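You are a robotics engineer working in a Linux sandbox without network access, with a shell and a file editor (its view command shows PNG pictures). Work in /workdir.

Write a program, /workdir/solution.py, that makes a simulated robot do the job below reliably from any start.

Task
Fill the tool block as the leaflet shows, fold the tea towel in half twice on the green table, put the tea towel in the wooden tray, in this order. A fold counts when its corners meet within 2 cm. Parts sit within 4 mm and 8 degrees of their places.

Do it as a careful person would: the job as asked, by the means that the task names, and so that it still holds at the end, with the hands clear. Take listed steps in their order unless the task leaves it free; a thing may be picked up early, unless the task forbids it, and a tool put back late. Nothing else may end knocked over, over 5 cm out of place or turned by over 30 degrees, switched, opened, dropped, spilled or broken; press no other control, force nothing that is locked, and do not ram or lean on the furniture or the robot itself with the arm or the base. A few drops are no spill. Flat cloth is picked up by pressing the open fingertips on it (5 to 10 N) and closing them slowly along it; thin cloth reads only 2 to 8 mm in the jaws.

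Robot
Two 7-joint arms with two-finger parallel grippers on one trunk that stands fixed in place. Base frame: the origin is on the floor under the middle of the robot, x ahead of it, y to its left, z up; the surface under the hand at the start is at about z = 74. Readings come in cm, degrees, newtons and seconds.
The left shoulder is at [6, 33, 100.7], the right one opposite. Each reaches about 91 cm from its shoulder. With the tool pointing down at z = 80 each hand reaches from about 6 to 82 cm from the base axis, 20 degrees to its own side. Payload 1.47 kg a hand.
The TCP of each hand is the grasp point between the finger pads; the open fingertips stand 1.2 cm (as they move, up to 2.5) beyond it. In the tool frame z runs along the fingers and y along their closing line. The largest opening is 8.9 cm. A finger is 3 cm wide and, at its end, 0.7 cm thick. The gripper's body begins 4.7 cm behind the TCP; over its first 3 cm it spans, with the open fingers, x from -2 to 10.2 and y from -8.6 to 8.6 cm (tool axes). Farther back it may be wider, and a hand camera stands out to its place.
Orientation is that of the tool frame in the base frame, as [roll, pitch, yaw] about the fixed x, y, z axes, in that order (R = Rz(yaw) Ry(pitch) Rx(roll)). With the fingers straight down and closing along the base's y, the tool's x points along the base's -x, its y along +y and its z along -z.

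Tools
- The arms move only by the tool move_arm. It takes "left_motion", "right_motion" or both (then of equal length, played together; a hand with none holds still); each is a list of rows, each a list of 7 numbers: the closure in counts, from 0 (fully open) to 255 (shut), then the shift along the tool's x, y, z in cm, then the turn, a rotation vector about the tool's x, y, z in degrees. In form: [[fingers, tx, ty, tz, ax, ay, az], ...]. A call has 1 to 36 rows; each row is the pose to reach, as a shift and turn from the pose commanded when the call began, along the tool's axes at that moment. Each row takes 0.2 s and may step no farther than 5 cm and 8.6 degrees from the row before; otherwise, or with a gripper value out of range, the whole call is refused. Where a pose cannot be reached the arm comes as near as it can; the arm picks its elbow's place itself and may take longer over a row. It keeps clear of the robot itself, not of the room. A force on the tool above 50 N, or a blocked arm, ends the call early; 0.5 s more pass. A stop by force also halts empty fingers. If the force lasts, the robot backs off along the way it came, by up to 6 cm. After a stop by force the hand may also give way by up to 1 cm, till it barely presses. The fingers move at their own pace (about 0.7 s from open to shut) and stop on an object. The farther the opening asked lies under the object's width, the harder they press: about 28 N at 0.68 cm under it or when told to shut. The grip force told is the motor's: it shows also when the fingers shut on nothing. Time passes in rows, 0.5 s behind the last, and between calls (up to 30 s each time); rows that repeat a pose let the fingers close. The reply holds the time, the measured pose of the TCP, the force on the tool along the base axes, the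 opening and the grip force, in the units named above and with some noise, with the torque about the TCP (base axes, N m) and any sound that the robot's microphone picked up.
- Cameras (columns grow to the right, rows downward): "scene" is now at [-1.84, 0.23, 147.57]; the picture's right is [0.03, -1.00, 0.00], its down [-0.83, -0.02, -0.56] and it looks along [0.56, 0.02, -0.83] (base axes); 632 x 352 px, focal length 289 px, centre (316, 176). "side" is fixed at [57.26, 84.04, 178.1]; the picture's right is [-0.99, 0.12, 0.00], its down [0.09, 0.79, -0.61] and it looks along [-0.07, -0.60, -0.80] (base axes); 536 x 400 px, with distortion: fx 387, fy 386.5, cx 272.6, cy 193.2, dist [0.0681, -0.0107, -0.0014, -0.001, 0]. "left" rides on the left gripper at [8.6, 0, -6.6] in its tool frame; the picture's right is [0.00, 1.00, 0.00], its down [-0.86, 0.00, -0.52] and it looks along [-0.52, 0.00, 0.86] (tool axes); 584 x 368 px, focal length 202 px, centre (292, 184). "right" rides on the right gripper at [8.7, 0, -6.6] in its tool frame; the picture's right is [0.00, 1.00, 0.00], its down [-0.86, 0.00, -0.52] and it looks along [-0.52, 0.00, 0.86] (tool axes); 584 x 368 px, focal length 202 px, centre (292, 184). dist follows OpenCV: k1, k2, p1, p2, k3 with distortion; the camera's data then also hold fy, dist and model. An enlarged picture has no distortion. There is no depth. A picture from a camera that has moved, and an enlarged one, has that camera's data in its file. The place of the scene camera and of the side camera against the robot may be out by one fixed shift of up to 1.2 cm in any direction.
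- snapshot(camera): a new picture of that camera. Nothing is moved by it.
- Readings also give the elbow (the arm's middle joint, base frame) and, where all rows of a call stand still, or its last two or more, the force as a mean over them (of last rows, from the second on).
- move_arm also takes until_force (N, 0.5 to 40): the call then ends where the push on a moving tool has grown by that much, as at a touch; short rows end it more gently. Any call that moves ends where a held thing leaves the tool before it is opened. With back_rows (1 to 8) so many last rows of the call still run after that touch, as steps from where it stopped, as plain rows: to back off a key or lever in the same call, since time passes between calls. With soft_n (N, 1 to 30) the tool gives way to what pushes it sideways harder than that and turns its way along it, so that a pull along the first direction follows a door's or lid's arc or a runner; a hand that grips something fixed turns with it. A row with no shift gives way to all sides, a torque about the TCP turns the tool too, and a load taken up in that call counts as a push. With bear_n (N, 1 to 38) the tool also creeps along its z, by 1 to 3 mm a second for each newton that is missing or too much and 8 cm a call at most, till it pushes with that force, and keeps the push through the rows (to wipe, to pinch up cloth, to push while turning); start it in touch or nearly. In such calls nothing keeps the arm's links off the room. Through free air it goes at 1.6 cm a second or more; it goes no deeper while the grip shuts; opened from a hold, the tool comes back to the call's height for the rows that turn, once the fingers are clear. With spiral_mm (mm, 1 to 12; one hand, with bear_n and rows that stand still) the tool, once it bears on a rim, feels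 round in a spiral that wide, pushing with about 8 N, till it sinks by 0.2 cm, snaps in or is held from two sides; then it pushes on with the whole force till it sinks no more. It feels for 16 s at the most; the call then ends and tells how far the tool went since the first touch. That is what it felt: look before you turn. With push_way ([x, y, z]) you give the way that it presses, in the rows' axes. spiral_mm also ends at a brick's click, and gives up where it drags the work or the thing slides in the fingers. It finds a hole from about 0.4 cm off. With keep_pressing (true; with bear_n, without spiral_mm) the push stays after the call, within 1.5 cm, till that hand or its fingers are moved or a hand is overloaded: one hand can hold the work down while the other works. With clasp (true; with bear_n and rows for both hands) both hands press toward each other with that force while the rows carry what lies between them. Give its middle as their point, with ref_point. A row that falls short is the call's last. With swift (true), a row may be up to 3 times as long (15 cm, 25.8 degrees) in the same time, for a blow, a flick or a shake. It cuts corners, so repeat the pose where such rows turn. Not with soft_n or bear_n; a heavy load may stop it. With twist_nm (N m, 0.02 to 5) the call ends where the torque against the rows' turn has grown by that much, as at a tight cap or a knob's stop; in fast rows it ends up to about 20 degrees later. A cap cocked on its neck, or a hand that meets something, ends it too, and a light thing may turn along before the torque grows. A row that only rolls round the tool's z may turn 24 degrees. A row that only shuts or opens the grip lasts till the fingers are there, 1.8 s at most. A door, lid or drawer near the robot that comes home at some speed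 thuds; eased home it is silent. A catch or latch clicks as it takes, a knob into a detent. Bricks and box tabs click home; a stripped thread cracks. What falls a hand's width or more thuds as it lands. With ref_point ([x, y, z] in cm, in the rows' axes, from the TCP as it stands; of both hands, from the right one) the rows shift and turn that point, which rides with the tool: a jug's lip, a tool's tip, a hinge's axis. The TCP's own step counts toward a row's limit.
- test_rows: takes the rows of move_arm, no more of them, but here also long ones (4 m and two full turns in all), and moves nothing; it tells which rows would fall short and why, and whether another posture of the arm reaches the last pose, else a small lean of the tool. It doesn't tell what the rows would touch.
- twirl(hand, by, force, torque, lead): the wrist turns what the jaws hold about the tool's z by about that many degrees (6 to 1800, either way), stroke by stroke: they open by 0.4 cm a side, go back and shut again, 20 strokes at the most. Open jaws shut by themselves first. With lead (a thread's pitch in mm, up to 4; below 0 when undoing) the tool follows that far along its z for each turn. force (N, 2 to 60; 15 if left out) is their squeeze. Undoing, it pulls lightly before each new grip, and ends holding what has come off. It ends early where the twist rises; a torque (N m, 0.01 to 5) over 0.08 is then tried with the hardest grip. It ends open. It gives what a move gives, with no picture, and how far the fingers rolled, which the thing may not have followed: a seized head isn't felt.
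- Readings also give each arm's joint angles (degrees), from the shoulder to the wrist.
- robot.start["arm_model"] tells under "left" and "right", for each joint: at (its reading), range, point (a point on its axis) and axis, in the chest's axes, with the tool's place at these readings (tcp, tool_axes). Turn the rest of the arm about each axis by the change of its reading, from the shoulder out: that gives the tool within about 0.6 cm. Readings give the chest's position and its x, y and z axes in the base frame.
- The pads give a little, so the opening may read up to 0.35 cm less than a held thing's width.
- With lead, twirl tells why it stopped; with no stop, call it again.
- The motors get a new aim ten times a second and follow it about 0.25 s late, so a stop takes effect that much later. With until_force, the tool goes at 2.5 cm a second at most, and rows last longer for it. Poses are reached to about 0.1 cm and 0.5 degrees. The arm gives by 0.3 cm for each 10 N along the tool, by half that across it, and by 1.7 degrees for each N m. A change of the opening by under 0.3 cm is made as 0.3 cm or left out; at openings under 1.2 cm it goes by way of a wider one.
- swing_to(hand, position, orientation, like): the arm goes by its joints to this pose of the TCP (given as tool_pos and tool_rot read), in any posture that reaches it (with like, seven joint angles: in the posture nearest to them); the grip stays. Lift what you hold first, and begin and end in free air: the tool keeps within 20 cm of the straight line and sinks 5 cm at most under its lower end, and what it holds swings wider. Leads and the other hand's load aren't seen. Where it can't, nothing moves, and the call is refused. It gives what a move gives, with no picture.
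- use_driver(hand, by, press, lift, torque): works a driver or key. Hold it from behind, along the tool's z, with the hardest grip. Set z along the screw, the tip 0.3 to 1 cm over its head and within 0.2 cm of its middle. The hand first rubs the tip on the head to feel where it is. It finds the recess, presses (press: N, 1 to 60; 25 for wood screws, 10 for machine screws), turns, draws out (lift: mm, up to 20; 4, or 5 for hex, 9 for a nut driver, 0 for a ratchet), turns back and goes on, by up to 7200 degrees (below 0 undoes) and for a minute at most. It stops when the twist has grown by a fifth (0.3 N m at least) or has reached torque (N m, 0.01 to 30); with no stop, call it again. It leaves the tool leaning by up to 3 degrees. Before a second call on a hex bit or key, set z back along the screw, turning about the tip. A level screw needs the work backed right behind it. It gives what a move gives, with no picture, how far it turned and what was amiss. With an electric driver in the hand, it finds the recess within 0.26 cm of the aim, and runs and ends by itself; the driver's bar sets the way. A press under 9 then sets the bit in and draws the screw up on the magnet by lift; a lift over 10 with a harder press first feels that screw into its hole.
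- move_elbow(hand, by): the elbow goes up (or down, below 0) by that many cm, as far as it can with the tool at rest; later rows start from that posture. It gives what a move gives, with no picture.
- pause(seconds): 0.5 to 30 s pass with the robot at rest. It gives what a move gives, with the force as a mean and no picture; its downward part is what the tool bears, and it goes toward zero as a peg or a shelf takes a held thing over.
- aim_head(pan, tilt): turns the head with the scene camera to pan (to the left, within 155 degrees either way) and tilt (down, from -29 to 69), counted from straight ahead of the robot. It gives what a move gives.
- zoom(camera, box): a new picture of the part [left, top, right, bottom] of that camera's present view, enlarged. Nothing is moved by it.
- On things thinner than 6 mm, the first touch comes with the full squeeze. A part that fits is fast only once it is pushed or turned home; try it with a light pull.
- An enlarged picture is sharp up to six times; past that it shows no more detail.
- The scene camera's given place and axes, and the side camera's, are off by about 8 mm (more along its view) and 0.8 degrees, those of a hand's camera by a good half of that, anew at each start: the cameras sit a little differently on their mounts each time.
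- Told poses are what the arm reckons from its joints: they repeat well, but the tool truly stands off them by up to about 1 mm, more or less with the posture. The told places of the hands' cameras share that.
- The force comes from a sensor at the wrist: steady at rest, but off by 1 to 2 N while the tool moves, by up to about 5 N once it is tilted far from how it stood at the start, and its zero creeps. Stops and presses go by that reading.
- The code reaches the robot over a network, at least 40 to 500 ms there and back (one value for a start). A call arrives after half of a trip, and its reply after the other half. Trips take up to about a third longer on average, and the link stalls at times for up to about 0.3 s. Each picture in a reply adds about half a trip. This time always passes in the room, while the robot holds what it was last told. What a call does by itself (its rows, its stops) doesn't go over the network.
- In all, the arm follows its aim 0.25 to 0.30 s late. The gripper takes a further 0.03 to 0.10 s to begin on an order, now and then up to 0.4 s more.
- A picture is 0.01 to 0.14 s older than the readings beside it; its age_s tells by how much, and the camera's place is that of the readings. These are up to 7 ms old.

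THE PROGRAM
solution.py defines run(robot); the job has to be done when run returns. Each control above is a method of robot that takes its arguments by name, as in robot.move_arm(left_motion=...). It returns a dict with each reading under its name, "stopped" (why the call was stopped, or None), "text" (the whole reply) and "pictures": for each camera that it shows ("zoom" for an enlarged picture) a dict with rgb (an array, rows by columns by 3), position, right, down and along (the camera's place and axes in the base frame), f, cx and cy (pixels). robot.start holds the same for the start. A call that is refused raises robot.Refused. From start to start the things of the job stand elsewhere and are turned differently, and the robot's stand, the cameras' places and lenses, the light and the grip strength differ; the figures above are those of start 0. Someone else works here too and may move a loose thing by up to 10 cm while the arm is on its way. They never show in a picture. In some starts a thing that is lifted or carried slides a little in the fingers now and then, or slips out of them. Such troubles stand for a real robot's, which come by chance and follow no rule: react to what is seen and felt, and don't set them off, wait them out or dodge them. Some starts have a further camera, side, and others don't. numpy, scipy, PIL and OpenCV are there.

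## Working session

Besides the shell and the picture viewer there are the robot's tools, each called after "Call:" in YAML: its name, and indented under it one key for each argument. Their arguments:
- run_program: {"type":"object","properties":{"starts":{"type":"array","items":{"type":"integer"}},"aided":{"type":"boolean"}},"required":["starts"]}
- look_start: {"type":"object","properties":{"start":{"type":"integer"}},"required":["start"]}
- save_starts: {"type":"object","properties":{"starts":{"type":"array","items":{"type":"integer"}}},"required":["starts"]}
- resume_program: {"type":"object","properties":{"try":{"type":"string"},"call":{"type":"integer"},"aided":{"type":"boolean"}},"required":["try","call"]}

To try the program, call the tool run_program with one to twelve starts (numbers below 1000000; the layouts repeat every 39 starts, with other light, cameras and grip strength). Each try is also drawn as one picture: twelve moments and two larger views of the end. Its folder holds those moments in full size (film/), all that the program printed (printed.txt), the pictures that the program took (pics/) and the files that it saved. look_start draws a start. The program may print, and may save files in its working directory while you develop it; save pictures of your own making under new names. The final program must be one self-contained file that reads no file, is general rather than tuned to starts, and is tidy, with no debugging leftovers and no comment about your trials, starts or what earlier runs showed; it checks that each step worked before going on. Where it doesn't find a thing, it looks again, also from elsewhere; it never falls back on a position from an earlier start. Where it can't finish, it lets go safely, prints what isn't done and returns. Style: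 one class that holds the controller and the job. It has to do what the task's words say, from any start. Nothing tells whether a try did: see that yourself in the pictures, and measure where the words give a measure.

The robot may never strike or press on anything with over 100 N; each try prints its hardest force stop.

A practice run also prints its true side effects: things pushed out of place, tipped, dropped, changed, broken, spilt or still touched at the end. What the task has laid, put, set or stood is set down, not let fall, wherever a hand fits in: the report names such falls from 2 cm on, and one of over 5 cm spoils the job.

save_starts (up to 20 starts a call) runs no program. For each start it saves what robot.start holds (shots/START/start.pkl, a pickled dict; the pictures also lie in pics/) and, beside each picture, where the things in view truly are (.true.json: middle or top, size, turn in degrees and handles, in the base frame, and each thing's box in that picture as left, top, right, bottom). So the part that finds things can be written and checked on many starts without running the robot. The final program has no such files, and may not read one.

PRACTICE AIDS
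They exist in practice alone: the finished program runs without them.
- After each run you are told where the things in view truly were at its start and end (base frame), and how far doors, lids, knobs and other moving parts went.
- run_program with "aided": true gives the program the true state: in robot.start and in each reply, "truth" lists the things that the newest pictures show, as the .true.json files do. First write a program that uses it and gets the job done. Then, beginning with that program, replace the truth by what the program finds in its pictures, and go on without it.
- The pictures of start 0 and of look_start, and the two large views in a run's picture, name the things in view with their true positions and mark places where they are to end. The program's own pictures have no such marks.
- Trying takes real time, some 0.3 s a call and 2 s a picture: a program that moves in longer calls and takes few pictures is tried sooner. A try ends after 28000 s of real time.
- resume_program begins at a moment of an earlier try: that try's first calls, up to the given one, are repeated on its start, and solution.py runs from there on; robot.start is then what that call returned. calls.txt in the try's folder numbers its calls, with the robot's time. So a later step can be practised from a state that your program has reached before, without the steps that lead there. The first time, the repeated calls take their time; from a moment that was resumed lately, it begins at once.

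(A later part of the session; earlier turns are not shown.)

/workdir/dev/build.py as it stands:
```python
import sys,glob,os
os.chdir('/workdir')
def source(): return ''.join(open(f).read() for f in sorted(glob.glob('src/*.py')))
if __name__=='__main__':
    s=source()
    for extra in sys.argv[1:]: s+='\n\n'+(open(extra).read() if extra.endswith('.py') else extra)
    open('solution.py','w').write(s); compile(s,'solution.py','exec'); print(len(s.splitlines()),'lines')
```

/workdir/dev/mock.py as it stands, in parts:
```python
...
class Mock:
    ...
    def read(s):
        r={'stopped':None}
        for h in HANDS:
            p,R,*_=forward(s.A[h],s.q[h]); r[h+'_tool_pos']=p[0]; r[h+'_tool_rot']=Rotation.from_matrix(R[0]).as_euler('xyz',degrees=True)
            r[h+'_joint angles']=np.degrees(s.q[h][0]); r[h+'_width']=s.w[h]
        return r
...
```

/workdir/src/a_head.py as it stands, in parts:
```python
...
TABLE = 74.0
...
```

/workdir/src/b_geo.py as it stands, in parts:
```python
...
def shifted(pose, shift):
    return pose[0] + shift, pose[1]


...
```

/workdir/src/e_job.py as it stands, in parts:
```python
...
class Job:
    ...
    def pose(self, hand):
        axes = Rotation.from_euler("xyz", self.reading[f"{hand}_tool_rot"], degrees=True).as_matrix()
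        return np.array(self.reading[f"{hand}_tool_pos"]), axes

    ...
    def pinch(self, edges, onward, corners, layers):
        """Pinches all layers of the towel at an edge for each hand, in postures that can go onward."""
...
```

```bash
cd /workdir && sed -n 480,740p src/e_job.py; cat src/z_tail.py; cat dev/dbg.py dev/exp_t2.py dev/mock2.py dev/lg.sh dev/res.sh
```

```text
    def insert(self, way):
        """Carries the left hand's load over its hole, aims it by sight, sets it in and lets go."""
        hand, load = "left", self.load["left"]
        colour, kind = load.colour, KIND[load.colour]
        aside = heading(way[1][1] @ Y) - 90 - self.where("block")[2]
        self.make_room(hand, way)
        self.travel(hand, way[0], way[1:])
        for _ in range(4):
            pic = self.picture(hand)
            self.measure_load(pic, hand)
            if not self.note_block(pic, hand):
                raise RuntimeError("the block isn't in sight")
            home = pose_for(load, self.seat(colour), self.where("block")[2] + aside, upright_lean(load))
            above = shifted(home, (kind.hole_depth + 0.7) * Z)
            miss = above[0] - self.pose(hand)[0]
            if norm(miss[:2]) > 2:
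                return
            self.go(hand, [shifted(above, max(-miss[2], 0) * Z), above], 1.0, until_force=5)
            if norm(miss) < 0.25:
                break
        self.move(hand, [shifted(home, -0.7 * Z)], 0.3, until_force=5)
        if self.pose(hand)[0][2] > home[0][2] + 0.6:
            self.move(hand, [shifted(above, 1.5 * Z)], 1.0)
            raise RuntimeError(f"the {NAMES[colour]} didn't go into its hole")
        self.let_go(hand, 2 * kind.radius + kind.release)
        self.move(hand, [shifted(self.pose(hand), -6 * home[1][:, 2])], 1.5)
        if not self.is_seated(self.picture(hand), colour):
            raise RuntimeError(f"the {NAMES[colour]} doesn't stand in its hole")
        self.seated.add(colour)

    def let_go(self, hand, opening):
        self.set_opening(hand, opening)
        self.load[hand] = None

    def is_seated(self, pic, colour):
        seat = self.seat(colour)
        foot, axis, share = fit_part(pic, colour, seat, Z, hand_axes(self.where("block")[2] - 90), (0.2, 0.2, 0.5, 1))
        return share > 0.3 and norm(foot - seat) < 0.7

    def set_aside(self, hand, way):
        load = self.load[hand]
        kind = KIND[load.colour]
        self.make_room(hand, way)
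        self.travel(hand, way[0], way[1:])
        self.measure_load(self.picture(hand), hand)
        self.move(hand, [shifted(way[1], -0.8 * Z)], 0.3, until_force=4)
        position, axes = self.pose(hand)
        self.let_go(hand, 2 * kind.radius + 1.5)
        self.remember(load.colour, (position + axes @ load.foot, axes @ load.axis), 40)
        self.go(hand, [shifted((position, axes), kind.hover * Z)], 1.5)

    def deliver(self, hand):
        """Seats the load; where that can't be done from this grasp, sets it down for another."""
        load = self.load[hand]
        way = None if load.aside else self.choose_way(hand, self.ways_to_hole(load))
        if way:
            return self.insert(way)
        position, axes = self.pose(hand)
        way = self.choose_way(hand, self.ways_aside(hand, load, position + axes @ load.foot))
        if way is None:
            raise RuntimeError(f"there is no free spot for the {NAMES[load.colour]}")
        return self.set_aside(hand, way)

    def next_plan(self):
        """The plan for the next part, or for one that stands in its way."""
        due = [colour for colour in (TOOLS if TOOLS.keys() - self.seated else VIALS) if colour in self.seen]
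        due.sort(key=lambda colour: norm(self.where(colour)[0] - self.seat("yellow")))
        near = [colour for colour in KIND if colour in self.seen and colour not in due
                and any(norm(self.where(colour)[0] - self.where(other)[0]) < 12 for other in due)]
        for aside, colours in ((False, due), (True, due + near)):
            for colour in colours:
                plan = self.plan(colour, aside)
                if plan:
                    return plan
        raise RuntimeError("no part that is due can be taken")

    def fill_block(self):
        troubles = 0
        for _ in range(150):
            if len(self.seated) == len(KIND):
                return
            try:
                carrying = [hand for hand in HANDS if self.load[hand]]
                if carrying:
                    self.deliver(carrying[0])
                else:
                    self.survey()
                    self.pick(self.next_plan())
            except (RuntimeError, self.robot.Refused) as trouble:
                print(f"Trying again: {trouble}.")
                troubles += 1
                if troubles > 20:
                    break
                self.check_loads()
        raise RuntimeError("the block isn't filled")

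    def check_loads(self):
        for hand, load in self.load.items():
            if load and self.width(hand) < 2 * KIND[load.colour].radius - 0.6:
                self.load[hand] = None

    # ------------------------------------------------------------------------------------ the towel

    def look_at_towel(self):
        """The corners of the towel, seen from above it; the tray is noted on the way."""
        self.park("left")
        self.set_opening("right", 0.0)
        for shift in ((0, 0, 0), (0, 0, 5), (-4, -10, 8), (6, 10, 8)):
            x, y = self.where("towel")[:2]
            spot = np.array([max(x - 4, 33), np.clip(y, -30, 10), TABLE + 27]) + shift
            self.travel("right", (spot, hand_axes(0)))
            pic = self.picture("right")
            self.note_tray(pic)

            def allowed(points):
                return self.open_table(points, 0, ("block", "leaflet")) & self.before_leaflet(pic, points)

            self.remember("towel", *find_towel(pic, allowed), moved=True)
            corners = towel_corners(pic, allowed, 0.3)
            if corners is not None:
                return corners
        raise RuntimeError("the towel isn't in sight")

    def load_share(self, hand, edge, rest):
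        """How the fingertips share the press: from -1 (all on the outer one) to 1 (all on the inner)."""
        force, torque = self.wrench(hand) - rest
        torque = 100 * torque - np.cross(self.pose(hand)[1][:, 2] * fingertip(PINCH.opening), force)
        return np.clip(torque @ np.cross(edge.inward, Z) / (max(force[2], 3) * PINCH.opening / 2), -1, 1)

    def wrench(self, hand):
        return np.array([self.reading[f"{hand}_ft_force"], self.reading[f"{hand}_ft_torque"]])

    def pinch(self, edges, onward, corners, layers):
        """Pinches all layers of the towel at an edge for each hand, in postures that can go onward."""
        steps = dict.fromkeys(edges, PINCH.layer * layers)
        for hand, edge in edges.items():
            down = pinch_pose(edge, PINCH.opening, steps[hand])
            self.opening[hand] = PINCH.opening
            self.travel(hand, shifted(down, 8 * Z), [down, *onward[hand]])
        if not towel_lies_at(self.picture("right"), corners, 0.3):
            raise RuntimeError("the towel isn't where it was seen")
        rest, sunk = {hand: self.wrench(hand) for hand in edges}, {}
        for tries_left in (2, 1, 0):
            down = {hand: pinch_pose(edge, PINCH.opening, steps[hand]) for hand, edge in edges.items()}
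            self.glide({hand: [shifted(pose, 0.5 * Z)] for hand, pose in down.items()}, 2.0)
            self.send({hand: [self.pose(hand)] * 7 for hand in edges}, bear_n=PINCH.press)
            sunk = {hand: self.pose(hand)[0] - pose[0] for hand, pose in down.items()}
            faults = {hand: self.load_share(hand, edge, rest[hand]) + 0.35 for hand, edge in edges.items()}
            if not tries_left or max(map(abs, faults.values())) < 0.45:
                break
            steps = {hand: steps[hand] + 0.2 * faults[hand] for hand in edges}
        if max(abs(shift[2]) for shift in sunk.values()) > 0.7:
            raise RuntimeError("the fingertips don't rest on the towel")
        openings = np.r_[np.linspace(PINCH.opening, 0, 15)[1:], 0, 0]
        self.opening.update(dict.fromkeys(edges, openings))
        if self.send({hand: [shifted(pinch_pose(edge, opening, steps[hand]), sunk[hand]) for opening in openings]
                      for hand, edge in edges.items()}, bear_n=PINCH.press):
            self.send({hand: [self.pose(hand)] * 3 for hand in edges})
        if min(map(self.width, edges)) < 0.1:
            raise RuntimeError("the fingers took no cloth")

    def draw(self, ways, step=1.5):
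        """Moves the pinched towel, which has to stay in the fingers."""
        stopped = self.glide(ways, step)
        if stopped or min(map(self.width, ways)) < 0.1:
            raise RuntimeError(f"the towel didn't come along ({stopped or 'the fingers are empty'})")

    def release_cloth(self, hands, stroke=None):
        """Opens the fingers slowly, strokes the turned-up edge flat if asked to, and lifts the hands."""
        self.opening.update(dict.fromkeys(hands, np.linspace(1.5, 4.2, 5)))
        self.send({hand: [self.pose(hand)] * 5 for hand in hands})
        if stroke is not None:
            low = {hand: shifted(self.pose(hand), stroke[2] * Z) for hand in hands}
            self.glide({hand: [shifted(pose, share * stroke * (1, 1, 0)) for share in (0.07, 1)] for hand, pose in low.items()}, 0.7)
        self.glide({hand: [shifted(self.pose(hand), max(TABLE + 18 - self.pose(hand)[0][2], 1) * Z)] for hand in hands}, 3.0)

    def fold_lengthwise(self, corners):
        """Both hands draw the towel a little off the table's edge and lay its far edge on the near one."""
        near_right, far_right, far_left, near_left = corners
        leftward = unit(far_left + near_left - far_right - near_right)
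        inward, half = np.cross(Z, leftward), TOWEL_SIZE / 2
        middle = (far_left + far_right) / 2 + inward * half[1]
        near = min(near_left[0], near_right[0])
        pull = max(2.0, 30 - near, self.where("near edge") + 3.5 - near)
        edges, ways = {}, {}
        for hand in ("right", "left"):
            side = self.arms[hand].side
            line = middle + side * leftward * (half[0] - PINCH.inset)
            edge = edges[hand] = cloth_edge(side, line - inward * half[1], inward)
            start = edge.spot - inward * (pull + 0.5)
            end = line + inward * (half[1] - PINCH.bite - pull + PINCH.slack) - 0.5 * leftward
            ways[hand] = [tip_pose(start + 0.8 * Z, edge.axes), *fold_way(start, end, 10, 1.2, edge.axes)]
        self.pinch(edges, {hand: [*way, shifted(way[-1], 7 * inward)] for hand, way in ways.items()}, corners, 1)
        self.draw({hand: way[:1] for hand, way in ways.items()}, 1.0)
        self.draw({hand: way[1:] for hand, way in ways.items()})
        self.release_cloth(HANDS, 7 * inward - 0.3 * Z)
        self.remember("towel", np.r_[(middle + inward * (half[1] / 2 - pull))[:2], heading(leftward)], 1, True)

    def fold_across(self, corners):
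        """The right hand lays the left end of the once folded towel on its right end."""
        near_right, far_right, far_left, near_left = corners
        inward = unit(near_right - near_left)
        aside = np.cross(Z, inward) * PINCH.inset
        edge = cloth_edge(-1, near_left + aside, inward)
        way = fold_way(edge.spot - 0.5 * inward, near_right + aside - PINCH.bite * inward, 15, 2.0, edge.axes)
        self.pinch({"right": edge}, {"right": [*way, shifted(way[-1], 7 * inward)]}, corners, 2)
        self.draw({"right": way})
        self.release_cloth(["right"], 7 * inward - 0.5 * Z)
        self.remember("towel", np.r_[(corners.mean(axis=0) + 10 * inward)[:2], heading(inward)], 1, True)

    def lay_in_tray(self, corners):
        """The right hand draws the folded towel by its closed far edge into the tray."""
        near_right, far_right, far_left, near_left = corners
        inward = np.cross(Z, unit(far_left - far_right))
        point = far_right + 0.47 * (far_left - far_right)
        edge = cloth_edge(-1, point, inward)
        way = tray_way(edge, ((near_left + near_right) / 2 - point) @ inward, self.where("tray"))
        self.pinch({"right": edge}, {"right": way}, corners, 4)
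        self.draw({"right": way})
        self.release_cloth(["right"])
        self.remember("towel", self.where("tray"), 1, True)

    def put_towel_away(self):
        """Folds the towel twice and lays it in the tray, choosing each step by how the towel lies."""
        for _ in range(9):
            try:
                corners = self.look_at_towel()
                folds = folds_of(corners)
                if folds is None:
                    raise RuntimeError("the towel lies askew")
                if folds == 2 and within_footprint(self.where("tray"), TRAY_SIZE, corners).all():
                    return
                (self.fold_lengthwise, self.fold_across, self.lay_in_tray)[folds](corners)
            except (RuntimeError, self.robot.Refused) as trouble:
                print(f"Trying again: {trouble}.")
                self.release_cloth([hand for hand in HANDS if self.pose(hand)[0][2] < TABLE + 20] or ["right"])
        raise RuntimeError("the towel isn't folded and in the tray")

    def look_round(self):
        for hand in HANDS:
            self.calibrate(hand)
        pictures = {hand: self.picture(hand, self.robot.start["pictures"][hand]) for hand in HANDS}
        for hand, pic in pictures.items():
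            self.note_furniture(pic, hand)
        for pic in pictures.values():
            self.note_parts(pic)
        self.survey(4)

    def run(self):
        self.look_round()
        self.fill_block()
        self.put_towel_away()


def run(robot):
    Job(robot).run()
# ---- development wrapper: logs to log.txt, compares with the truth in aided runs
import time, traceback, pickle, builtins
np.set_printoptions(precision=2, suppress=True, linewidth=220)
LOG = open('log.txt', 'w')
def log(*a):
    builtins.print(*a, file=LOG, flush=True)
def print(*a):
    log('!!', *a)
LEN = dict(red=15.2, blue=14.2, yellow=14.2, purple=14.8, pink=15.0)
TNAME = {c: ('little ' + n if c in TOOLS else n) for c, n in NAMES.items()}
class Spy:
    def __init__(s, robot):
        s.r, s.start, s.Refused, s.n, s.T, s.t, s.npic, s.recs = robot, robot.start, robot.Refused, 0, {}, 0, 0, []
        s.take(robot.start)
    def take(s, r):
        for t in r.get('truth') or []:
            k = t['name'] + ('_top' if 'top' in t else '')
            o = s.T.get(k)
            if o and 'centre' in t and 'shirt' not in k and 'towel' not in k and norm(np.subtract(t['centre'], o['centre'])) > 1.5 and k not in s.busy:
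                log(f'   [{s.n}] truth moved', k, o['centre'], '->', t['centre'], t.get('yaw'), t.get('tilt'))
            s.T[k] = t
    busy = ()
    def __getattr__(s, name):
        def call(**kw):
            s.n += 1
            r = getattr(s.r, name)(**kw)
            s.t = r.get('time_s', s.t); s.take(r)
            if r.get('pictures'): s.npic += 1
            if r.get('stopped') and 'as much as was asked' not in r['stopped']: log(f'   [{s.n}] stopped:', r['stopped'][:160])
            i = r['text'].lower().find('sound')
            if i >= 0: log(f'   [{s.n}]', r['text'][i:i + 100].replace('\n', ' '))
            return r
        return call
class Dev(Job):
    def say(s, *a): log(f'[{s.robot.n} p{s.robot.npic} t{s.robot.t:.0f}]', *a)
    def tr(s, colour): return s.robot.T.get(TNAME[colour])
    def err(s, colour, foot, axis):
        t = s.tr(colour)
        if not t: return ''
        return f"err {foot + axis * LEN.get(colour, 6) / 2 - t['centre']} yaw {t['yaw']} tilt {t['tilt']}"
    def picture(s, hand, raw=None):
        raw = raw or s.robot.snapshot(camera=hand)['pictures'][hand]
        s.robot.recs.append(dict(n=s.robot.n, hand=hand, raw={**raw, 'rgb': cv2.imencode('.png', raw['rgb'])[1]}, reading={k: v for k, v in s.reading.items() if k not in ('pictures', 'text', 'truth', 'arm_model')},
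                                 truth=dict(s.robot.T), mount=s.mount[hand], load=pickle.dumps(s.load), seen=pickle.dumps(s.seen), seated=set(s.seated)))
        return super().picture(hand, raw)
    def look_round(s):
        super().look_round()
        s.say('mounts', s.mount['left'], s.mount['right'], 'missing', s.missing())
        for c in KIND:
            if c in s.seen and s.tr(c) and norm((s.where(c)[0] + s.where(c)[1] * LEN.get(c, 6) / 2 - s.tr(c)['centre'])) > 0.6: s.say('survey', c, s.err(c, *s.where(c)))
    def pick(s, plan):
        s.robot.busy = ()
        s.say('pick', plan.colour, plan.hand, 'aside' * plan.aside, f'yaw {plan.yaw:.0f} lean {plan.lean} open {plan.opening:.1f}')
        super().pick(plan)
        s.robot.busy = (TNAME[plan.colour],)
    def note_parts(s, pic, expected=None, **k):
        r = super().note_parts(pic, expected, **k)
        if expected in r: s.say(' hover', s.err(expected, *s.where(expected)))
        return r
    def measure_load(s, pic, hand):
        L = s.load[hand]; f, a = L.foot, upright_lean(L)
        super().measure_load(pic, hand)
        p, R = s.pose(hand)
        s.say(' load', L.foot - f, f'{upright_lean(L) - a:.1f}', s.err(L.colour, p + R @ L.foot, R @ L.axis))
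    def note_block(s, pic, hand):
        r = super().note_block(pic, hand); t = s.robot.T.get('tool block')
        if s.load[hand]: s.say(' block', r, s.where('block') - [*t['centre'][:2], t['yaw'], 0] if t else s.where('block'))
        return r
    def let_go(s, hand, opening):
        L = s.load[hand]; p, R = s.pose(hand)
        if L: s.say(' let go at', p + R @ L.foot - (s.seat(L.colour) if not L.aside else 0))
        super().let_go(hand, opening)
    def is_seated(s, pic, colour):
        r = super().is_seated(pic, colour); t = s.robot.T.get('tool block')
        s.say(' seated', r, s.err(colour, s.seat(colour), Z), f"dyaw {wrap(s.tr(colour)['yaw'] - t['yaw'], 180):.0f}" if t and colour in TOOLS else '')
        return r
    def swing(s, hand, pose, posture):
        super().swing(hand, pose, posture); s.say(' swing', hand, np.degrees(s.joints(hand)[0] - posture).round())
    def tc(s): return np.array(s.robot.T['tea towel']['own_corners']) if 'tea towel' in s.robot.T else None
    def look_at_towel(s):
        c = super().look_at_towel(); t = s.tc(); n = folds_of(c)
        msg = f'towel folds {n} sides {np.linalg.norm(c - np.roll(c, -1, axis=0), axis=1).round(1)}'
        if t is not None:
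            if n == 0: msg += f' err {(c - t)[:, :2].ravel().round(1)}'
            elif n == 1: msg += f' err {(c - t)[[0, 3], :2].ravel().round(1)} miss {t[1] - t[0]} {t[2] - t[3]}'
            else: msg += f' miss {t[1] - t[0]} {t[2] - t[0]} {t[3] - t[0]} MAX {max(norm(a - b) for a in t for b in t):.2f}'
            W = s.robot.T['wooden tray_top']
            if n == 2: msg += f" tray err {wrap(s.where('tray') - [*W['top'][:2], W['yaw'] + 90], 180).round(1)} off {((s.robot.T['tea towel']['centre'] - np.array(W['top'])) @ turn(Z, W['yaw'] + 90))[:2].round(1)}"
        s.say(msg); return c
    def load_share(s, hand, edge, rest):
        r = super().load_share(hand, edge, rest); s.shares = getattr(s, 'shares', []) + [round(float(r), 2)]; return r
    def pinch(s, edges, *a):
        s.shares = []
        try: super().pinch(edges, *a)
        finally: s.say(' pinch', s.shares, [s.width(h) for h in edges])
    def draw(s, ways, step=1.5):
        t = s.tc(); super().draw(ways, step)
        if t is not None and len(ways['right']) == 1: s.say(' drawn', (s.tc() - t)[[0, 3], :2].ravel(), f"{s.pose('right')[0][0] - s.p0:.1f}")
    def fold_lengthwise(s, c): s.p0 = c[1][0] - 4.6; super().fold_lengthwise(c)
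def run(robot):
    job = Dev(Spy(robot)); t0 = time.time()
    try:
        MAIN(job)
    except Exception:
        log(traceback.format_exc())
    job.say('END', f'real {time.time() - t0:.0f}', 'cpu', round(time.process_time()))
    pickle.dump(job.robot.recs, open('recs.pkl', 'wb'))
def MAIN(job): job.run()

def MAIN(s):
    for h in HANDS: s.calibrate(h)
    for h in HANDS: s.note_furniture(s.picture(h, s.robot.start['pictures'][h]), h)
    t = s.robot.T; tb = t['green table_top']['top']; B = t['tool block']; W = t['wooden tray_top']
    s.remember('near edge', tb[0] - 39, 1); s.remember('right edge', tb[1] - 59, 1); s.remember('block', np.array([*B['centre'][:2], B['yaw'], 0]), 1)
    if 'tray' not in s.seen: s.remember('tray', np.array([*W['top'][:2], W['yaw'] + 90]), 100)
    if 'towel' not in s.seen: s.remember('towel', np.array([*t['tea towel']['centre'][:2], 90]), 100)
    s.put_towel_away()
# kinematic check of the towel phase
import sys; sys.path.insert(0,'dev')
import mock; from mock import *
mock.towel_lies_at=lambda *a: True
mock.find_towel=lambda *a: (None,0)
mock.towel_corners=lambda *a: CUR[0]
CUR=[None]; import os; V=os.environ.get('V')
class K(J):
    def note_tray(s,*a): pass
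    def wrench(s,h): return np.zeros((2,3))
    def load_share(s,*a): return -.35
    def width(s,h): return max(s.reading[h+'_width'],.3)
    def send(s,paths,**k):
        r=super().send(paths)
        B=s.obstacles('right',['other arm','tray'])[1:]
        for h,p in paths.items():
            if norm(s.pose(h)[0]-p[-1][0])>.3: s.log.append(f'SHORT{h[0]}')
            s.near=min(s.near,min(norm((q[0]-s.arms[h].points[0])[:2]) for q in p))
            s.clear=min(s.clear,clearance(link_points(s.arms[h],s.joints(h)),B,20)-7); s.hclear=min(s.hclear,hand_clearance(p[::3]+p[-1:],s.width(h),B))
            if V:
                L=link_points(s.arms[h],s.joints(h)); c=[clearance(L,[b],20)-7 for b in B]; hc=[hand_clearance(p,s.width(h),[b]) for b in B]
                if min(c)<1 or min(hc)<1: builtins.print('   ',s.log[-1:],h,s.pose(h)[0],round(heading(s.pose(h)[1]@Y)-90),'link',np.argmin(c),round(min(c),1),B[np.argmin(c)].centre,'hand',round(min(hc),1),B[np.argmin(hc)].centre)
        return r
    near=clear=hclear=99
    def fold_lengthwise(s,c):
        super().fold_lengthwise(c); u=unit(c[0]-c[1]); near=c[[0,3],0].min(); pull=max(2,30-near,s.where('near edge')+3.5-near)-.9
        c=c-pull*u; c[1]=c[0]-14.4*u; c[2]=c[3]-14.4*u; CUR[0]=c; s.log.append(f'f1 {s.robot.low:.0f}'); s.robot.low=99
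    def fold_across(s,c):
        super().fold_across(c); u=unit(c[0]-c[3]); c=c.copy(); c[2]=c[1]-20*u; c[3]=c[0]-20*u; CUR[0]=c; s.log.append(f'f2 {s.robot.low:.0f}'); s.robot.low=99
    def lay_in_tray(s,c):
        super().lay_in_tray(c); t=s.where('tray').copy(); t[2]=wrap(t[2],180); CUR[0]=place(t,[(-10,-7,0),(10,-7,0),(10,7,0),(-10,7,0)]); s.log.append(f'tr {s.robot.low:.0f}')
mock.J=K
for i in map(int,sys.argv[1:]):
    j=setup(i); j.seated=set(KIND); [j.seen.pop(c,None) for c in KIND]
    CUR[0]=np.array(T[i]['tea towel']['own_corners'])*(1,1,0)+TABLE*Z
    msgs=[]; mock.print=lambda m: msgs.append(m[14:60])
    try: j.put_towel_away(); ok='ok'
    except RuntimeError as e: ok='FAIL'
    print(i,ok,*j.log[:8],'sw',j.robot.swings,f'near {j.near:.0f} clear {j.clear:.1f} {j.hclear:.1f}',set(msgs) or '',flush=True)
#!/bin/bash
# compact log view: lg.sh dir [from-call] [to-call]
grep -v -e t-shirt -e 'as much as was asked' $1/log.txt | awk -v a=${2:-0} -v b=${3:-99999} '{ if (match($0,/\[[0-9]+/)==1 || match($0,/^   \[[0-9]+/)==1) { s=$0; sub(/^ *\[/,"",s); n=s+0 } if (n>=a && n<=b) print }' | sed -E 's/ +/ /g; s/\[ /[/g; s/ \]/]/g; s/ p[0-9]+ t[0-9]+\]/]/; s/truth moved/TM/; s/little //; s/([ \[-])0\./\1./g'
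#!/bin/bash
# res.sh run cols w h starts...
r=$1; c=$2; shift; shift
for i in "$@"; do echo "== $i"; dev/lg.sh runs/${r}_start$i | grep -v '^ *File\|^ *\^\|^ *~\|swing\|^$' | cut -c1-170; done
python dev/mont.py view/a.png $c $(for i in "$@"; do ls runs/${r}_start$i/z_*.png 2>/dev/null; done)
```

```bash
cd /workdir && python - <<'E'
import re
p='src/e_job.py'; s=open(p).read()
s=s.replace('''        self.pinch({"right": edge}, {"right": [*way, shifted(way[-1], 7 * inward)]}, corners, 2)
''','''        self.pinch({"right": edge}, {"right": [*way, shifted(way[-1], 7 * inward), shifted(way[-1], 7 * inward + 8 * Z)]}, corners, 2)
''')
s=s.replace('max(TABLE + 18 - self.pose(hand)[0][2], 1)','max(TABLE + 12 - self.pose(hand)[0][2], 1)')
open(p,'w').write(s)
E
export OMP_NUM_THREADS=1 OPENBLAS_NUM_THREADS=1; python dev/build.py; V=1 timeout 500 python dev/mock2.py 4 14 25; python dev/build.py dev/dbg.py dev/exp_t2.py
```

```text
1645 lines
    ['f1 67'] right [ 35.5 -32.8  86. ] 1 link 1 -0.3 [ 60. -84. 120.] hand 3.0 [120.5   0.  120. ]
    ['f2 51'] right [ 35.5 -32.8  86. ] 1 link 1 -0.3 [ 60. -84. 120.] hand 3.0 [120.5   0.  120. ]
4 ok f1 67 f2 51 tr 53 sw 1 near 22 clear -0.3 3.0 
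    ['f1 58'] right [ 36.9 -36.9  77.9] -1 link 1 0.2 [ 60. -89. 120.] hand 3.0 [125.5   0.  120. ]
    ['f1 58'] right [ 36.9 -36.9  86. ] -1 link 1 0.9 [ 60. -89. 120.] hand 3.0 [125.5   0.  120. ]
    ['f2 61'] right [ 36.9 -36.9  86. ] -1 link 1 0.9 [ 60. -89. 120.] hand 3.0 [125.5   0.  120. ]
14 ok f1 58 f2 61 tr 76 sw 2 near 23 clear 0.2 3.0 
    [] right [ 31.2 -48.1 108.7] 0 link 1 -2.1 [ 60. -74. 120.] hand -0.7 [ 60. -74. 120.]
25 ok f1 74 f2 59 tr 81 sw 2 near 27 clear -2.1 -0.7 
1766 lines
```

Call:
run_program:
  starts: [0,3,4,11,31,36]
  aided: true

```text
start 0: the program ran to its end; ended at 105 s after 61 calls; force stops 0; side effects: none; picture: runs/021_start0/film.png
truly, at the start (base frame, cm): tool block middle [59.5, 33.7, 76.0], turned 89.0 degrees; little spade middle [41.1, 30.8, 74.7], turned -174.0 degrees; little rake middle [29.5, 25.2, 74.7], turned -180.0 degrees; little tamper middle [45.3, 33.1, 74.7], turned -180.0 degrees; little brush middle [35.3, 31.6, 74.7], turned 179.0 degrees; little dibber middle [50.7, 32.6, 74.7], turned 167.0 degrees; gravel vial middle [66.4, 6.8, 77.0], turned 146.0 degrees; sand vial middle [83.0, -2.7, 77.0], turned 166.0 degrees; charcoal vial middle [67.6, -9.2, 77.0], turned -148.0 degrees; chalk vial middle [84.6, 5.7, 77.0], turned 20.0 degrees; bark vial middle [64.5, 16.8, 77.0], turned -86.0 degrees; tea towel middle [42.8, -4.6, 74.1], its own corners [[28.8, -25.6, 74.1], [56.9, -24.7, 74.1], [56.2, 15.5, 74.1], [28.1, 14.7, 74.1]], 100% lying open; green table top [66.5, 0.0, 74.0], turned 90.0 degrees; wooden tray top [58.4, -40.9, 74.5], turned 70.0 degrees; wooden tray middle [58.4, -40.9, 75.4], turned -110.0 degrees
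truly, at the end (base frame, cm): tool block middle [59.5, 33.7, 76.0], turned 89.0 degrees; little spade middle [41.1, 30.8, 74.7], turned -174.0 degrees; little rake middle [29.5, 25.2, 74.7], turned -180.0 degrees; little tamper middle [45.3, 33.1, 74.7], turned -180.0 degrees; little brush middle [35.3, 31.6, 74.7], turned 179.0 degrees; little dibber middle [50.7, 32.6, 74.7], turned 167.0 degrees; gravel vial middle [66.4, 6.8, 77.0], turned 146.0 degrees; sand vial middle [83.0, -2.7, 77.0], turned 166.0 degrees; charcoal vial middle [67.6, -9.2, 77.0], turned -148.0 degrees; chalk vial middle [84.6, 5.7, 77.0], turned 20.0 degrees; bark vial middle [64.5, 16.8, 77.0], turned -86.0 degrees; tea towel middle [42.1, -4.6, 74.2], its own corners [[28.6, -25.5, 74.1], [53.4, -24.5, 74.1], [53.3, 14.9, 74.1], [28.4, 14.8, 74.1]], 94% lying open; green table top [66.5, 0.0, 74.0], turned 90.0 degrees; wooden tray top [58.4, -40.9, 74.5], turned 70.0 degrees; folded yellow t-shirt middle [51.5, 76.8, 77.1], turned -89.0 degrees; folded yellow t-shirt middle [51.8, 77.2, 75.0], turned -91.0 degrees

start 3: the program ran to its end; ended at 196 s after 91 calls; force stops 0; side effects: none; picture: runs/021_start3/film.png
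truly, at the start (base frame, cm): tool block middle [58.9, 38.8, 76.0], turned 89.0 degrees; little spade middle [39.8, 30.2, 74.7], turned 179.0 degrees; little rake middle [29.9, 28.4, 74.7], turned 175.0 degrees; little tamper middle [44.9, 25.0, 74.7], turned 173.0 degrees; little brush middle [35.4, 26.5, 74.7], turned -177.0 degrees; little dibber middle [50.7, 29.0, 74.7], turned -172.0 degrees; gravel vial middle [62.2, 1.9, 77.0], turned -78.0 degrees; sand vial middle [67.8, -1.5, 77.0], turned -147.0 degrees; charcoal vial middle [82.6, -4.1, 77.0], turned -131.0 degrees; chalk vial middle [67.8, 6.8, 77.0], turned 26.0 degrees; bark vial middle [77.4, -16.6, 77.0], turned 26.0 degrees; tea towel middle [45.1, -10.2, 74.1], its own corners [[30.1, -30.5, 74.1], [58.3, -30.9, 74.1], [59.4, 9.3, 74.1], [31.3, 9.7, 74.1]], 100% lying open; green table top [66.5, -5.0, 74.0], turned 90.0 degrees; wooden tray top [57.0, -43.2, 74.5], turned 79.0 degrees
truly, at the end (base frame, cm): tool block middle [58.9, 38.8, 76.0], turned 89.0 degrees; little spade middle [39.8, 30.2, 74.7], turned 179.0 degrees; little rake middle [29.9, 28.4, 74.7], turned 175.0 degrees; little tamper middle [44.9, 25.0, 74.7], turned 173.0 degrees; little brush middle [35.4, 26.5, 74.7], turned -177.0 degrees; little dibber middle [50.7, 29.0, 74.7], turned -172.0 degrees; gravel vial middle [63.7, 0.6, 75.5], turned -78.0 degrees; sand vial middle [67.8, -1.5, 77.0], turned -147.0 degrees; charcoal vial middle [82.6, -4.1, 77.0], turned -131.0 degrees; chalk vial middle [67.8, 6.8, 77.0], turned 26.0 degrees; bark vial middle [77.4, -16.6, 77.0], turned 26.0 degrees; tea towel middle [56.0, -36.7, 76.0], its own corners [[53.3, -19.0, 75.5], [53.2, -20.5, 75.5], [50.2, -33.9, 74.6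], [52.7, -35.5, 74.8]], 27% lying open; green table top [66.5, -5.0, 74.0], turned 90.0 degrees; wooden tray top [57.0, -43.2, 74.5], turned 79.0 degrees; wooden tray middle [57.0, -43.2, 75.4], turned -101.0 degrees; folded yellow t-shirt middle [51.5, 71.8, 77.1], turned -89.0 degrees

start 4: the program ran to its end; ended at 179 s after 76 calls; force stops 0; side effects: none; picture: runs/021_start4/film.png
truly, at the start (base frame, cm): tool block middle [54.5, 37.8, 76.0], turned 87.0 degrees; little spade middle [34.8, 27.3, 74.7], turned -178.0 degrees; little rake middle [26.6, 23.7, 74.7], turned 172.0 degrees; little tamper middle [40.1, 21.5, 74.7], turned -173.0 degrees; little brush middle [31.1, 26.4, 74.7], turned -180.0 degrees; little dibber middle [45.2, 22.4, 74.7], turned -173.0 degrees; gravel vial middle [67.9, 1.4, 77.0], turned -177.0 degrees; sand vial middle [57.4, -9.7, 77.0], turned -55.0 degrees; charcoal vial middle [62.7, -11.6, 77.0], turned -173.0 degrees; chalk vial middle [59.9, 7.2, 77.0], turned 33.0 degrees; bark vial middle [61.5, -2.4, 77.0], turned -97.0 degrees; tea towel middle [37.3, -9.1, 74.1], its own corners [[23.1, -30.0, 74.1], [51.3, -29.3, 74.1], [50.8, 10.9, 74.1], [22.7, 10.3, 74.1]], 100% lying open; green table top [61.5, -5.0, 74.0], turned 90.0 degrees; wooden tray top [39.9, -47.5, 74.5], turned 107.0 degrees; tool block leaflet middle [76.2, 30.0, 87.3], turned -85.0 degrees; wooden tray middle [39.9, -47.5, 75.4], turned -73.0 degrees
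truly, at the end (base frame, cm): tool block middle [54.5, 37.8, 76.0], turned 87.0 degrees; little spade middle [34.8, 27.3, 74.7], turned -178.0 degrees; little rake middle [26.6, 23.7, 74.7], turned 172.0 degrees; little tamper middle [40.1, 21.5, 74.7], turned -173.0 degrees; little brush middle [31.1, 26.4, 74.7], turned -180.0 degrees; little dibber middle [45.2, 22.4, 74.7], turned -173.0 degrees; gravel vial middle [67.9, 1.4, 77.0], turned -177.0 degrees; sand vial middle [57.4, -9.7, 77.0], turned -55.0 degrees; charcoal vial middle [62.7, -11.6, 77.0], turned -173.0 degrees; chalk vial middle [59.9, 7.2, 77.0], turned 33.0 degrees; bark vial middle [61.5, -2.4, 77.0], turned -97.0 degrees; tea towel middle [37.5, -24.5, 74.7], its own corners [[31.5, -34.6, 74.1], [29.2, -30.6, 75.5], [38.8, -37.2, 75.4], [31.5, -34.4, 75.9]], 30% lying open; green table top [61.5, -5.0, 74.0], turned 90.0 degrees; wooden tray top [40.3, -50.1, 74.5], turned 107.0 degrees; wooden tray middle [40.3, -50.1, 75.4], turned -73.0 degrees; folded yellow t-shirt middle [46.5, 71.8, 77.1], turned -89.0 degrees

start 11: the program ran to its end; ended at 145 s after 70 calls; force stops 0; side effects: none; picture: runs/021_start11/film.png
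truly, at the start (base frame, cm): tool block middle [61.7, 39.0, 76.0], turned 101.0 degrees; little spade middle [40.5, 30.6, 74.7], turned -180.0 degrees; little rake middle [30.1, 37.2, 74.7], turned -176.0 degrees; little tamper middle [44.3, 29.8, 74.7], turned -177.0 degrees; little brush middle [35.9, 29.7, 74.7], turned -179.0 degrees; little dibber middle [51.8, 31.9, 74.7], turned -177.0 degrees; gravel vial middle [64.1, 1.5, 77.0], turned -94.0 degrees; sand vial middle [65.2, -19.1, 77.0], turned -141.0 degrees; charcoal vial middle [79.8, -10.1, 77.0], turned -64.0 degrees; chalk vial middle [69.9, -1.9, 77.0], turned -22.0 degrees; bark vial middle [67.7, 16.5, 77.0], turned -131.0 degrees; tea towel middle [44.1, -1.5, 74.1], its own corners [[29.5, -22.1, 74.1], [57.6, -22.0, 74.1], [58.1, 18.2, 74.1], [29.9, 18.2, 74.1]], 100% lying open; green table top [66.5, 0.0, 74.0], turned 90.0 degrees; wooden tray top [45.1, -39.1, 74.5], turned 111.0 degrees; tool block leaflet middle [81.5, 31.7, 87.3], turned -90.0 degrees; wooden tray middle [45.1, -39.1, 75.4], turned -69.0 degrees
truly, at the end (base frame, cm): tool block middle [61.7, 39.0, 76.0], turned 101.0 degrees; little spade middle [40.5, 30.6, 74.7], turned -180.0 degrees; little rake middle [30.1, 37.2, 74.7], turned -176.0 degrees; little tamper middle [44.3, 29.8, 74.7], turned -177.0 degrees; little brush middle [35.9, 29.7, 74.7], turned -179.0 degrees; little dibber middle [51.8, 31.9, 74.7], turned -177.0 degrees; gravel vial middle [64.1, 1.5, 77.0], turned -94.0 degrees; sand vial middle [65.2, -19.1, 77.0], turned -141.0 degrees; charcoal vial middle [79.8, -10.1, 77.0], turned -64.0 degrees; chalk vial middle [69.9, -1.9, 77.0], turned -22.0 degrees; bark vial middle [67.7, 16.5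, 77.0], turned -131.0 degrees; tea towel middle [43.4, -1.2, 74.3], its own corners [[29.6, -21.8, 74.1], [52.1, -21.3, 74.1], [57.7, 17.3, 74.1], [30.1, 18.5, 74.1]], 93% lying open; green table top [66.5, 0.0, 74.0], turned 90.0 degrees; wooden tray top [45.1, -39.1, 74.5], turned 111.0 degrees; folded yellow t-shirt middle [51.5, 76.8, 77.1], turned -89.0 degrees; folded yellow t-shirt middle [51.8, 77.2, 75.0], turned -91.0 degrees

start 31: the program ran to its end; ended at 101 s after 61 calls; force stops 0; side effects: none; picture: runs/021_start31/film.png
truly, at the start (base frame, cm): tool block middle [56.7, 27.6, 76.0], turned -86.0 degrees; little spade middle [36.3, 23.6, 74.7], turned -178.0 degrees; little rake middle [25.8, 26.4, 74.7], turned 170.0 degrees; little tamper middle [41.8, 18.1, 74.7], turned 173.0 degrees; little brush middle [31.5, 24.3, 74.7], turned 175.0 degrees; little dibber middle [46.9, 26.0, 74.7], turned 179.0 degrees; gravel vial middle [61.7, -0.4, 77.0], turned -83.0 degrees; sand vial middle [56.6, -10.2, 77.0], turned 167.0 degrees; charcoal vial middle [57.9, -15.8, 77.0], turned 168.0 degrees; chalk vial middle [75.0, -10.1, 77.0], turned -41.0 degrees; bark vial middle [67.8, -5.2, 77.0], turned -10.0 degrees; tea towel middle [38.1, -13.9, 74.1], its own corners [[24.5, -35.2, 74.1], [52.5, -33.8, 74.1], [51.1, 6.5, 74.1], [23.0, 5.1, 74.1]], 100% lying open; green table top [61.5, -10.0, 74.0], turned 90.0 degrees; wooden tray top [49.6, -47.1, 74.5], turned 90.0 degrees; tool block leaflet middle [77.8, 25.1, 87.3], turned -98.0 degrees
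truly, at the end (base frame, cm): tool block middle [56.7, 27.6, 76.0], turned -86.0 degrees; little spade middle [36.3, 23.6, 74.7], turned -178.0 degrees; little rake middle [25.8, 26.4, 74.7], turned 170.0 degrees; little tamper middle [41.8, 18.1, 74.7], turned 173.0 degrees; little brush middle [31.5, 24.3, 74.7], turned 175.0 degrees; little dibber middle [46.9, 26.0, 74.7], turned 179.0 degrees; gravel vial middle [61.7, -0.4, 77.0], turned -83.0 degrees; sand vial middle [56.6, -10.2, 77.0], turned 167.0 degrees; charcoal vial middle [57.9, -15.8, 77.0], turned 168.0 degrees; chalk vial middle [75.0, -10.1, 77.0], turned -41.0 degrees; bark vial middle [67.8, -5.2, 77.0], turned -10.0 degrees; tea towel middle [36.8, -14.0, 74.2], its own corners [[23.7, -35.0, 74.1], [48.6, -33.7, 74.1], [48.3, 5.2, 74.5], [23.0, 5.3, 74.1]], 94% lying open; green table top [61.5, -10.0, 74.0], turned 90.0 degrees; wooden tray top [49.6, -47.1, 74.5], turned 90.0 degrees; folded yellow t-shirt middle [46.5, 66.8, 77.1], turned -89.0 degrees; folded yellow t-shirt middle [46.8, 67.2, 75.0], turned -91.0 degrees

start 36: the program ran to its end; ended at 187 s after 85 calls; force stops 0; side effects: none; picture: runs/021_start36/film.png
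truly, at the start (base frame, cm): tool block middle [59.3, 41.0, 76.0], turned -93.0 degrees; little spade middle [40.5, 35.2, 74.7], turned 179.0 degrees; little rake middle [30.0, 37.6, 74.7], turned 175.0 degrees; little tamper middle [44.8, 39.0, 74.7], turned -180.0 degrees; little brush middle [35.8, 35.1, 74.7], turned 177.0 degrees; little dibber middle [50.0, 42.7, 74.7], turned -175.0 degrees; gravel vial middle [73.9, -8.9, 77.0], turned 11.0 degrees; sand vial middle [62.5, 14.4, 77.0], turned -50.0 degrees; charcoal vial middle [70.4, 5.9, 77.0], turned 170.0 degrees; chalk vial middle [70.3, -1.1, 77.0], turned 3.0 degrees; bark vial middle [69.8, 18.7, 77.0], turned 55.0 degrees; tea towel middle [44.9, 4.0, 74.1], its own corners [[29.9, -16.4, 74.1], [58.1, -16.7, 74.1], [59.2, 23.5, 74.1], [31.0, 23.9, 74.1]], 100% lying open; green table top [66.5, 5.0, 74.0], turned 90.0 degrees; wooden tray top [49.5, -38.3, 74.5], turned 74.0 degrees; wooden tray middle [49.5, -38.3, 75.4], turned -106.0 degrees
truly, at the end (base frame, cm): tool block middle [59.3, 41.0, 76.0], turned -93.0 degrees; little spade middle [40.5, 35.2, 74.7], turned 179.0 degrees; little rake middle [30.0, 37.6, 74.7], turned 175.0 degrees; little tamper middle [44.8, 39.0, 74.7], turned -180.0 degrees; little brush middle [35.8, 35.1, 74.7], turned 177.0 degrees; little dibber middle [50.0, 42.7, 74.7], turned -175.0 degrees; gravel vial middle [73.9, -8.9, 77.0], turned 11.0 degrees; sand vial middle [62.5, 14.4, 77.0], turned -50.0 degrees; charcoal vial middle [70.4, 5.9, 77.0], turned 170.0 degrees; chalk vial middle [70.3, -1.1, 77.0], turned 3.0 degrees; bark vial middle [69.8, 18.7, 77.0], turned 55.0 degrees; tea towel middle [38.5, -7.4, 74.7], its own corners [[32.3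, -17.3, 74.1], [31.3, -15.5, 74.5], [33.6, -16.9, 74.3], [31.8, -16.3, 77.0]], 26% lying open; green table top [66.5, 5.0, 74.0], turned 90.0 degrees; wooden tray top [49.5, -38.3, 74.5], turned 74.0 degrees; wooden tray middle [49.5, -38.3, 75.4], turned -106.0 degrees
```

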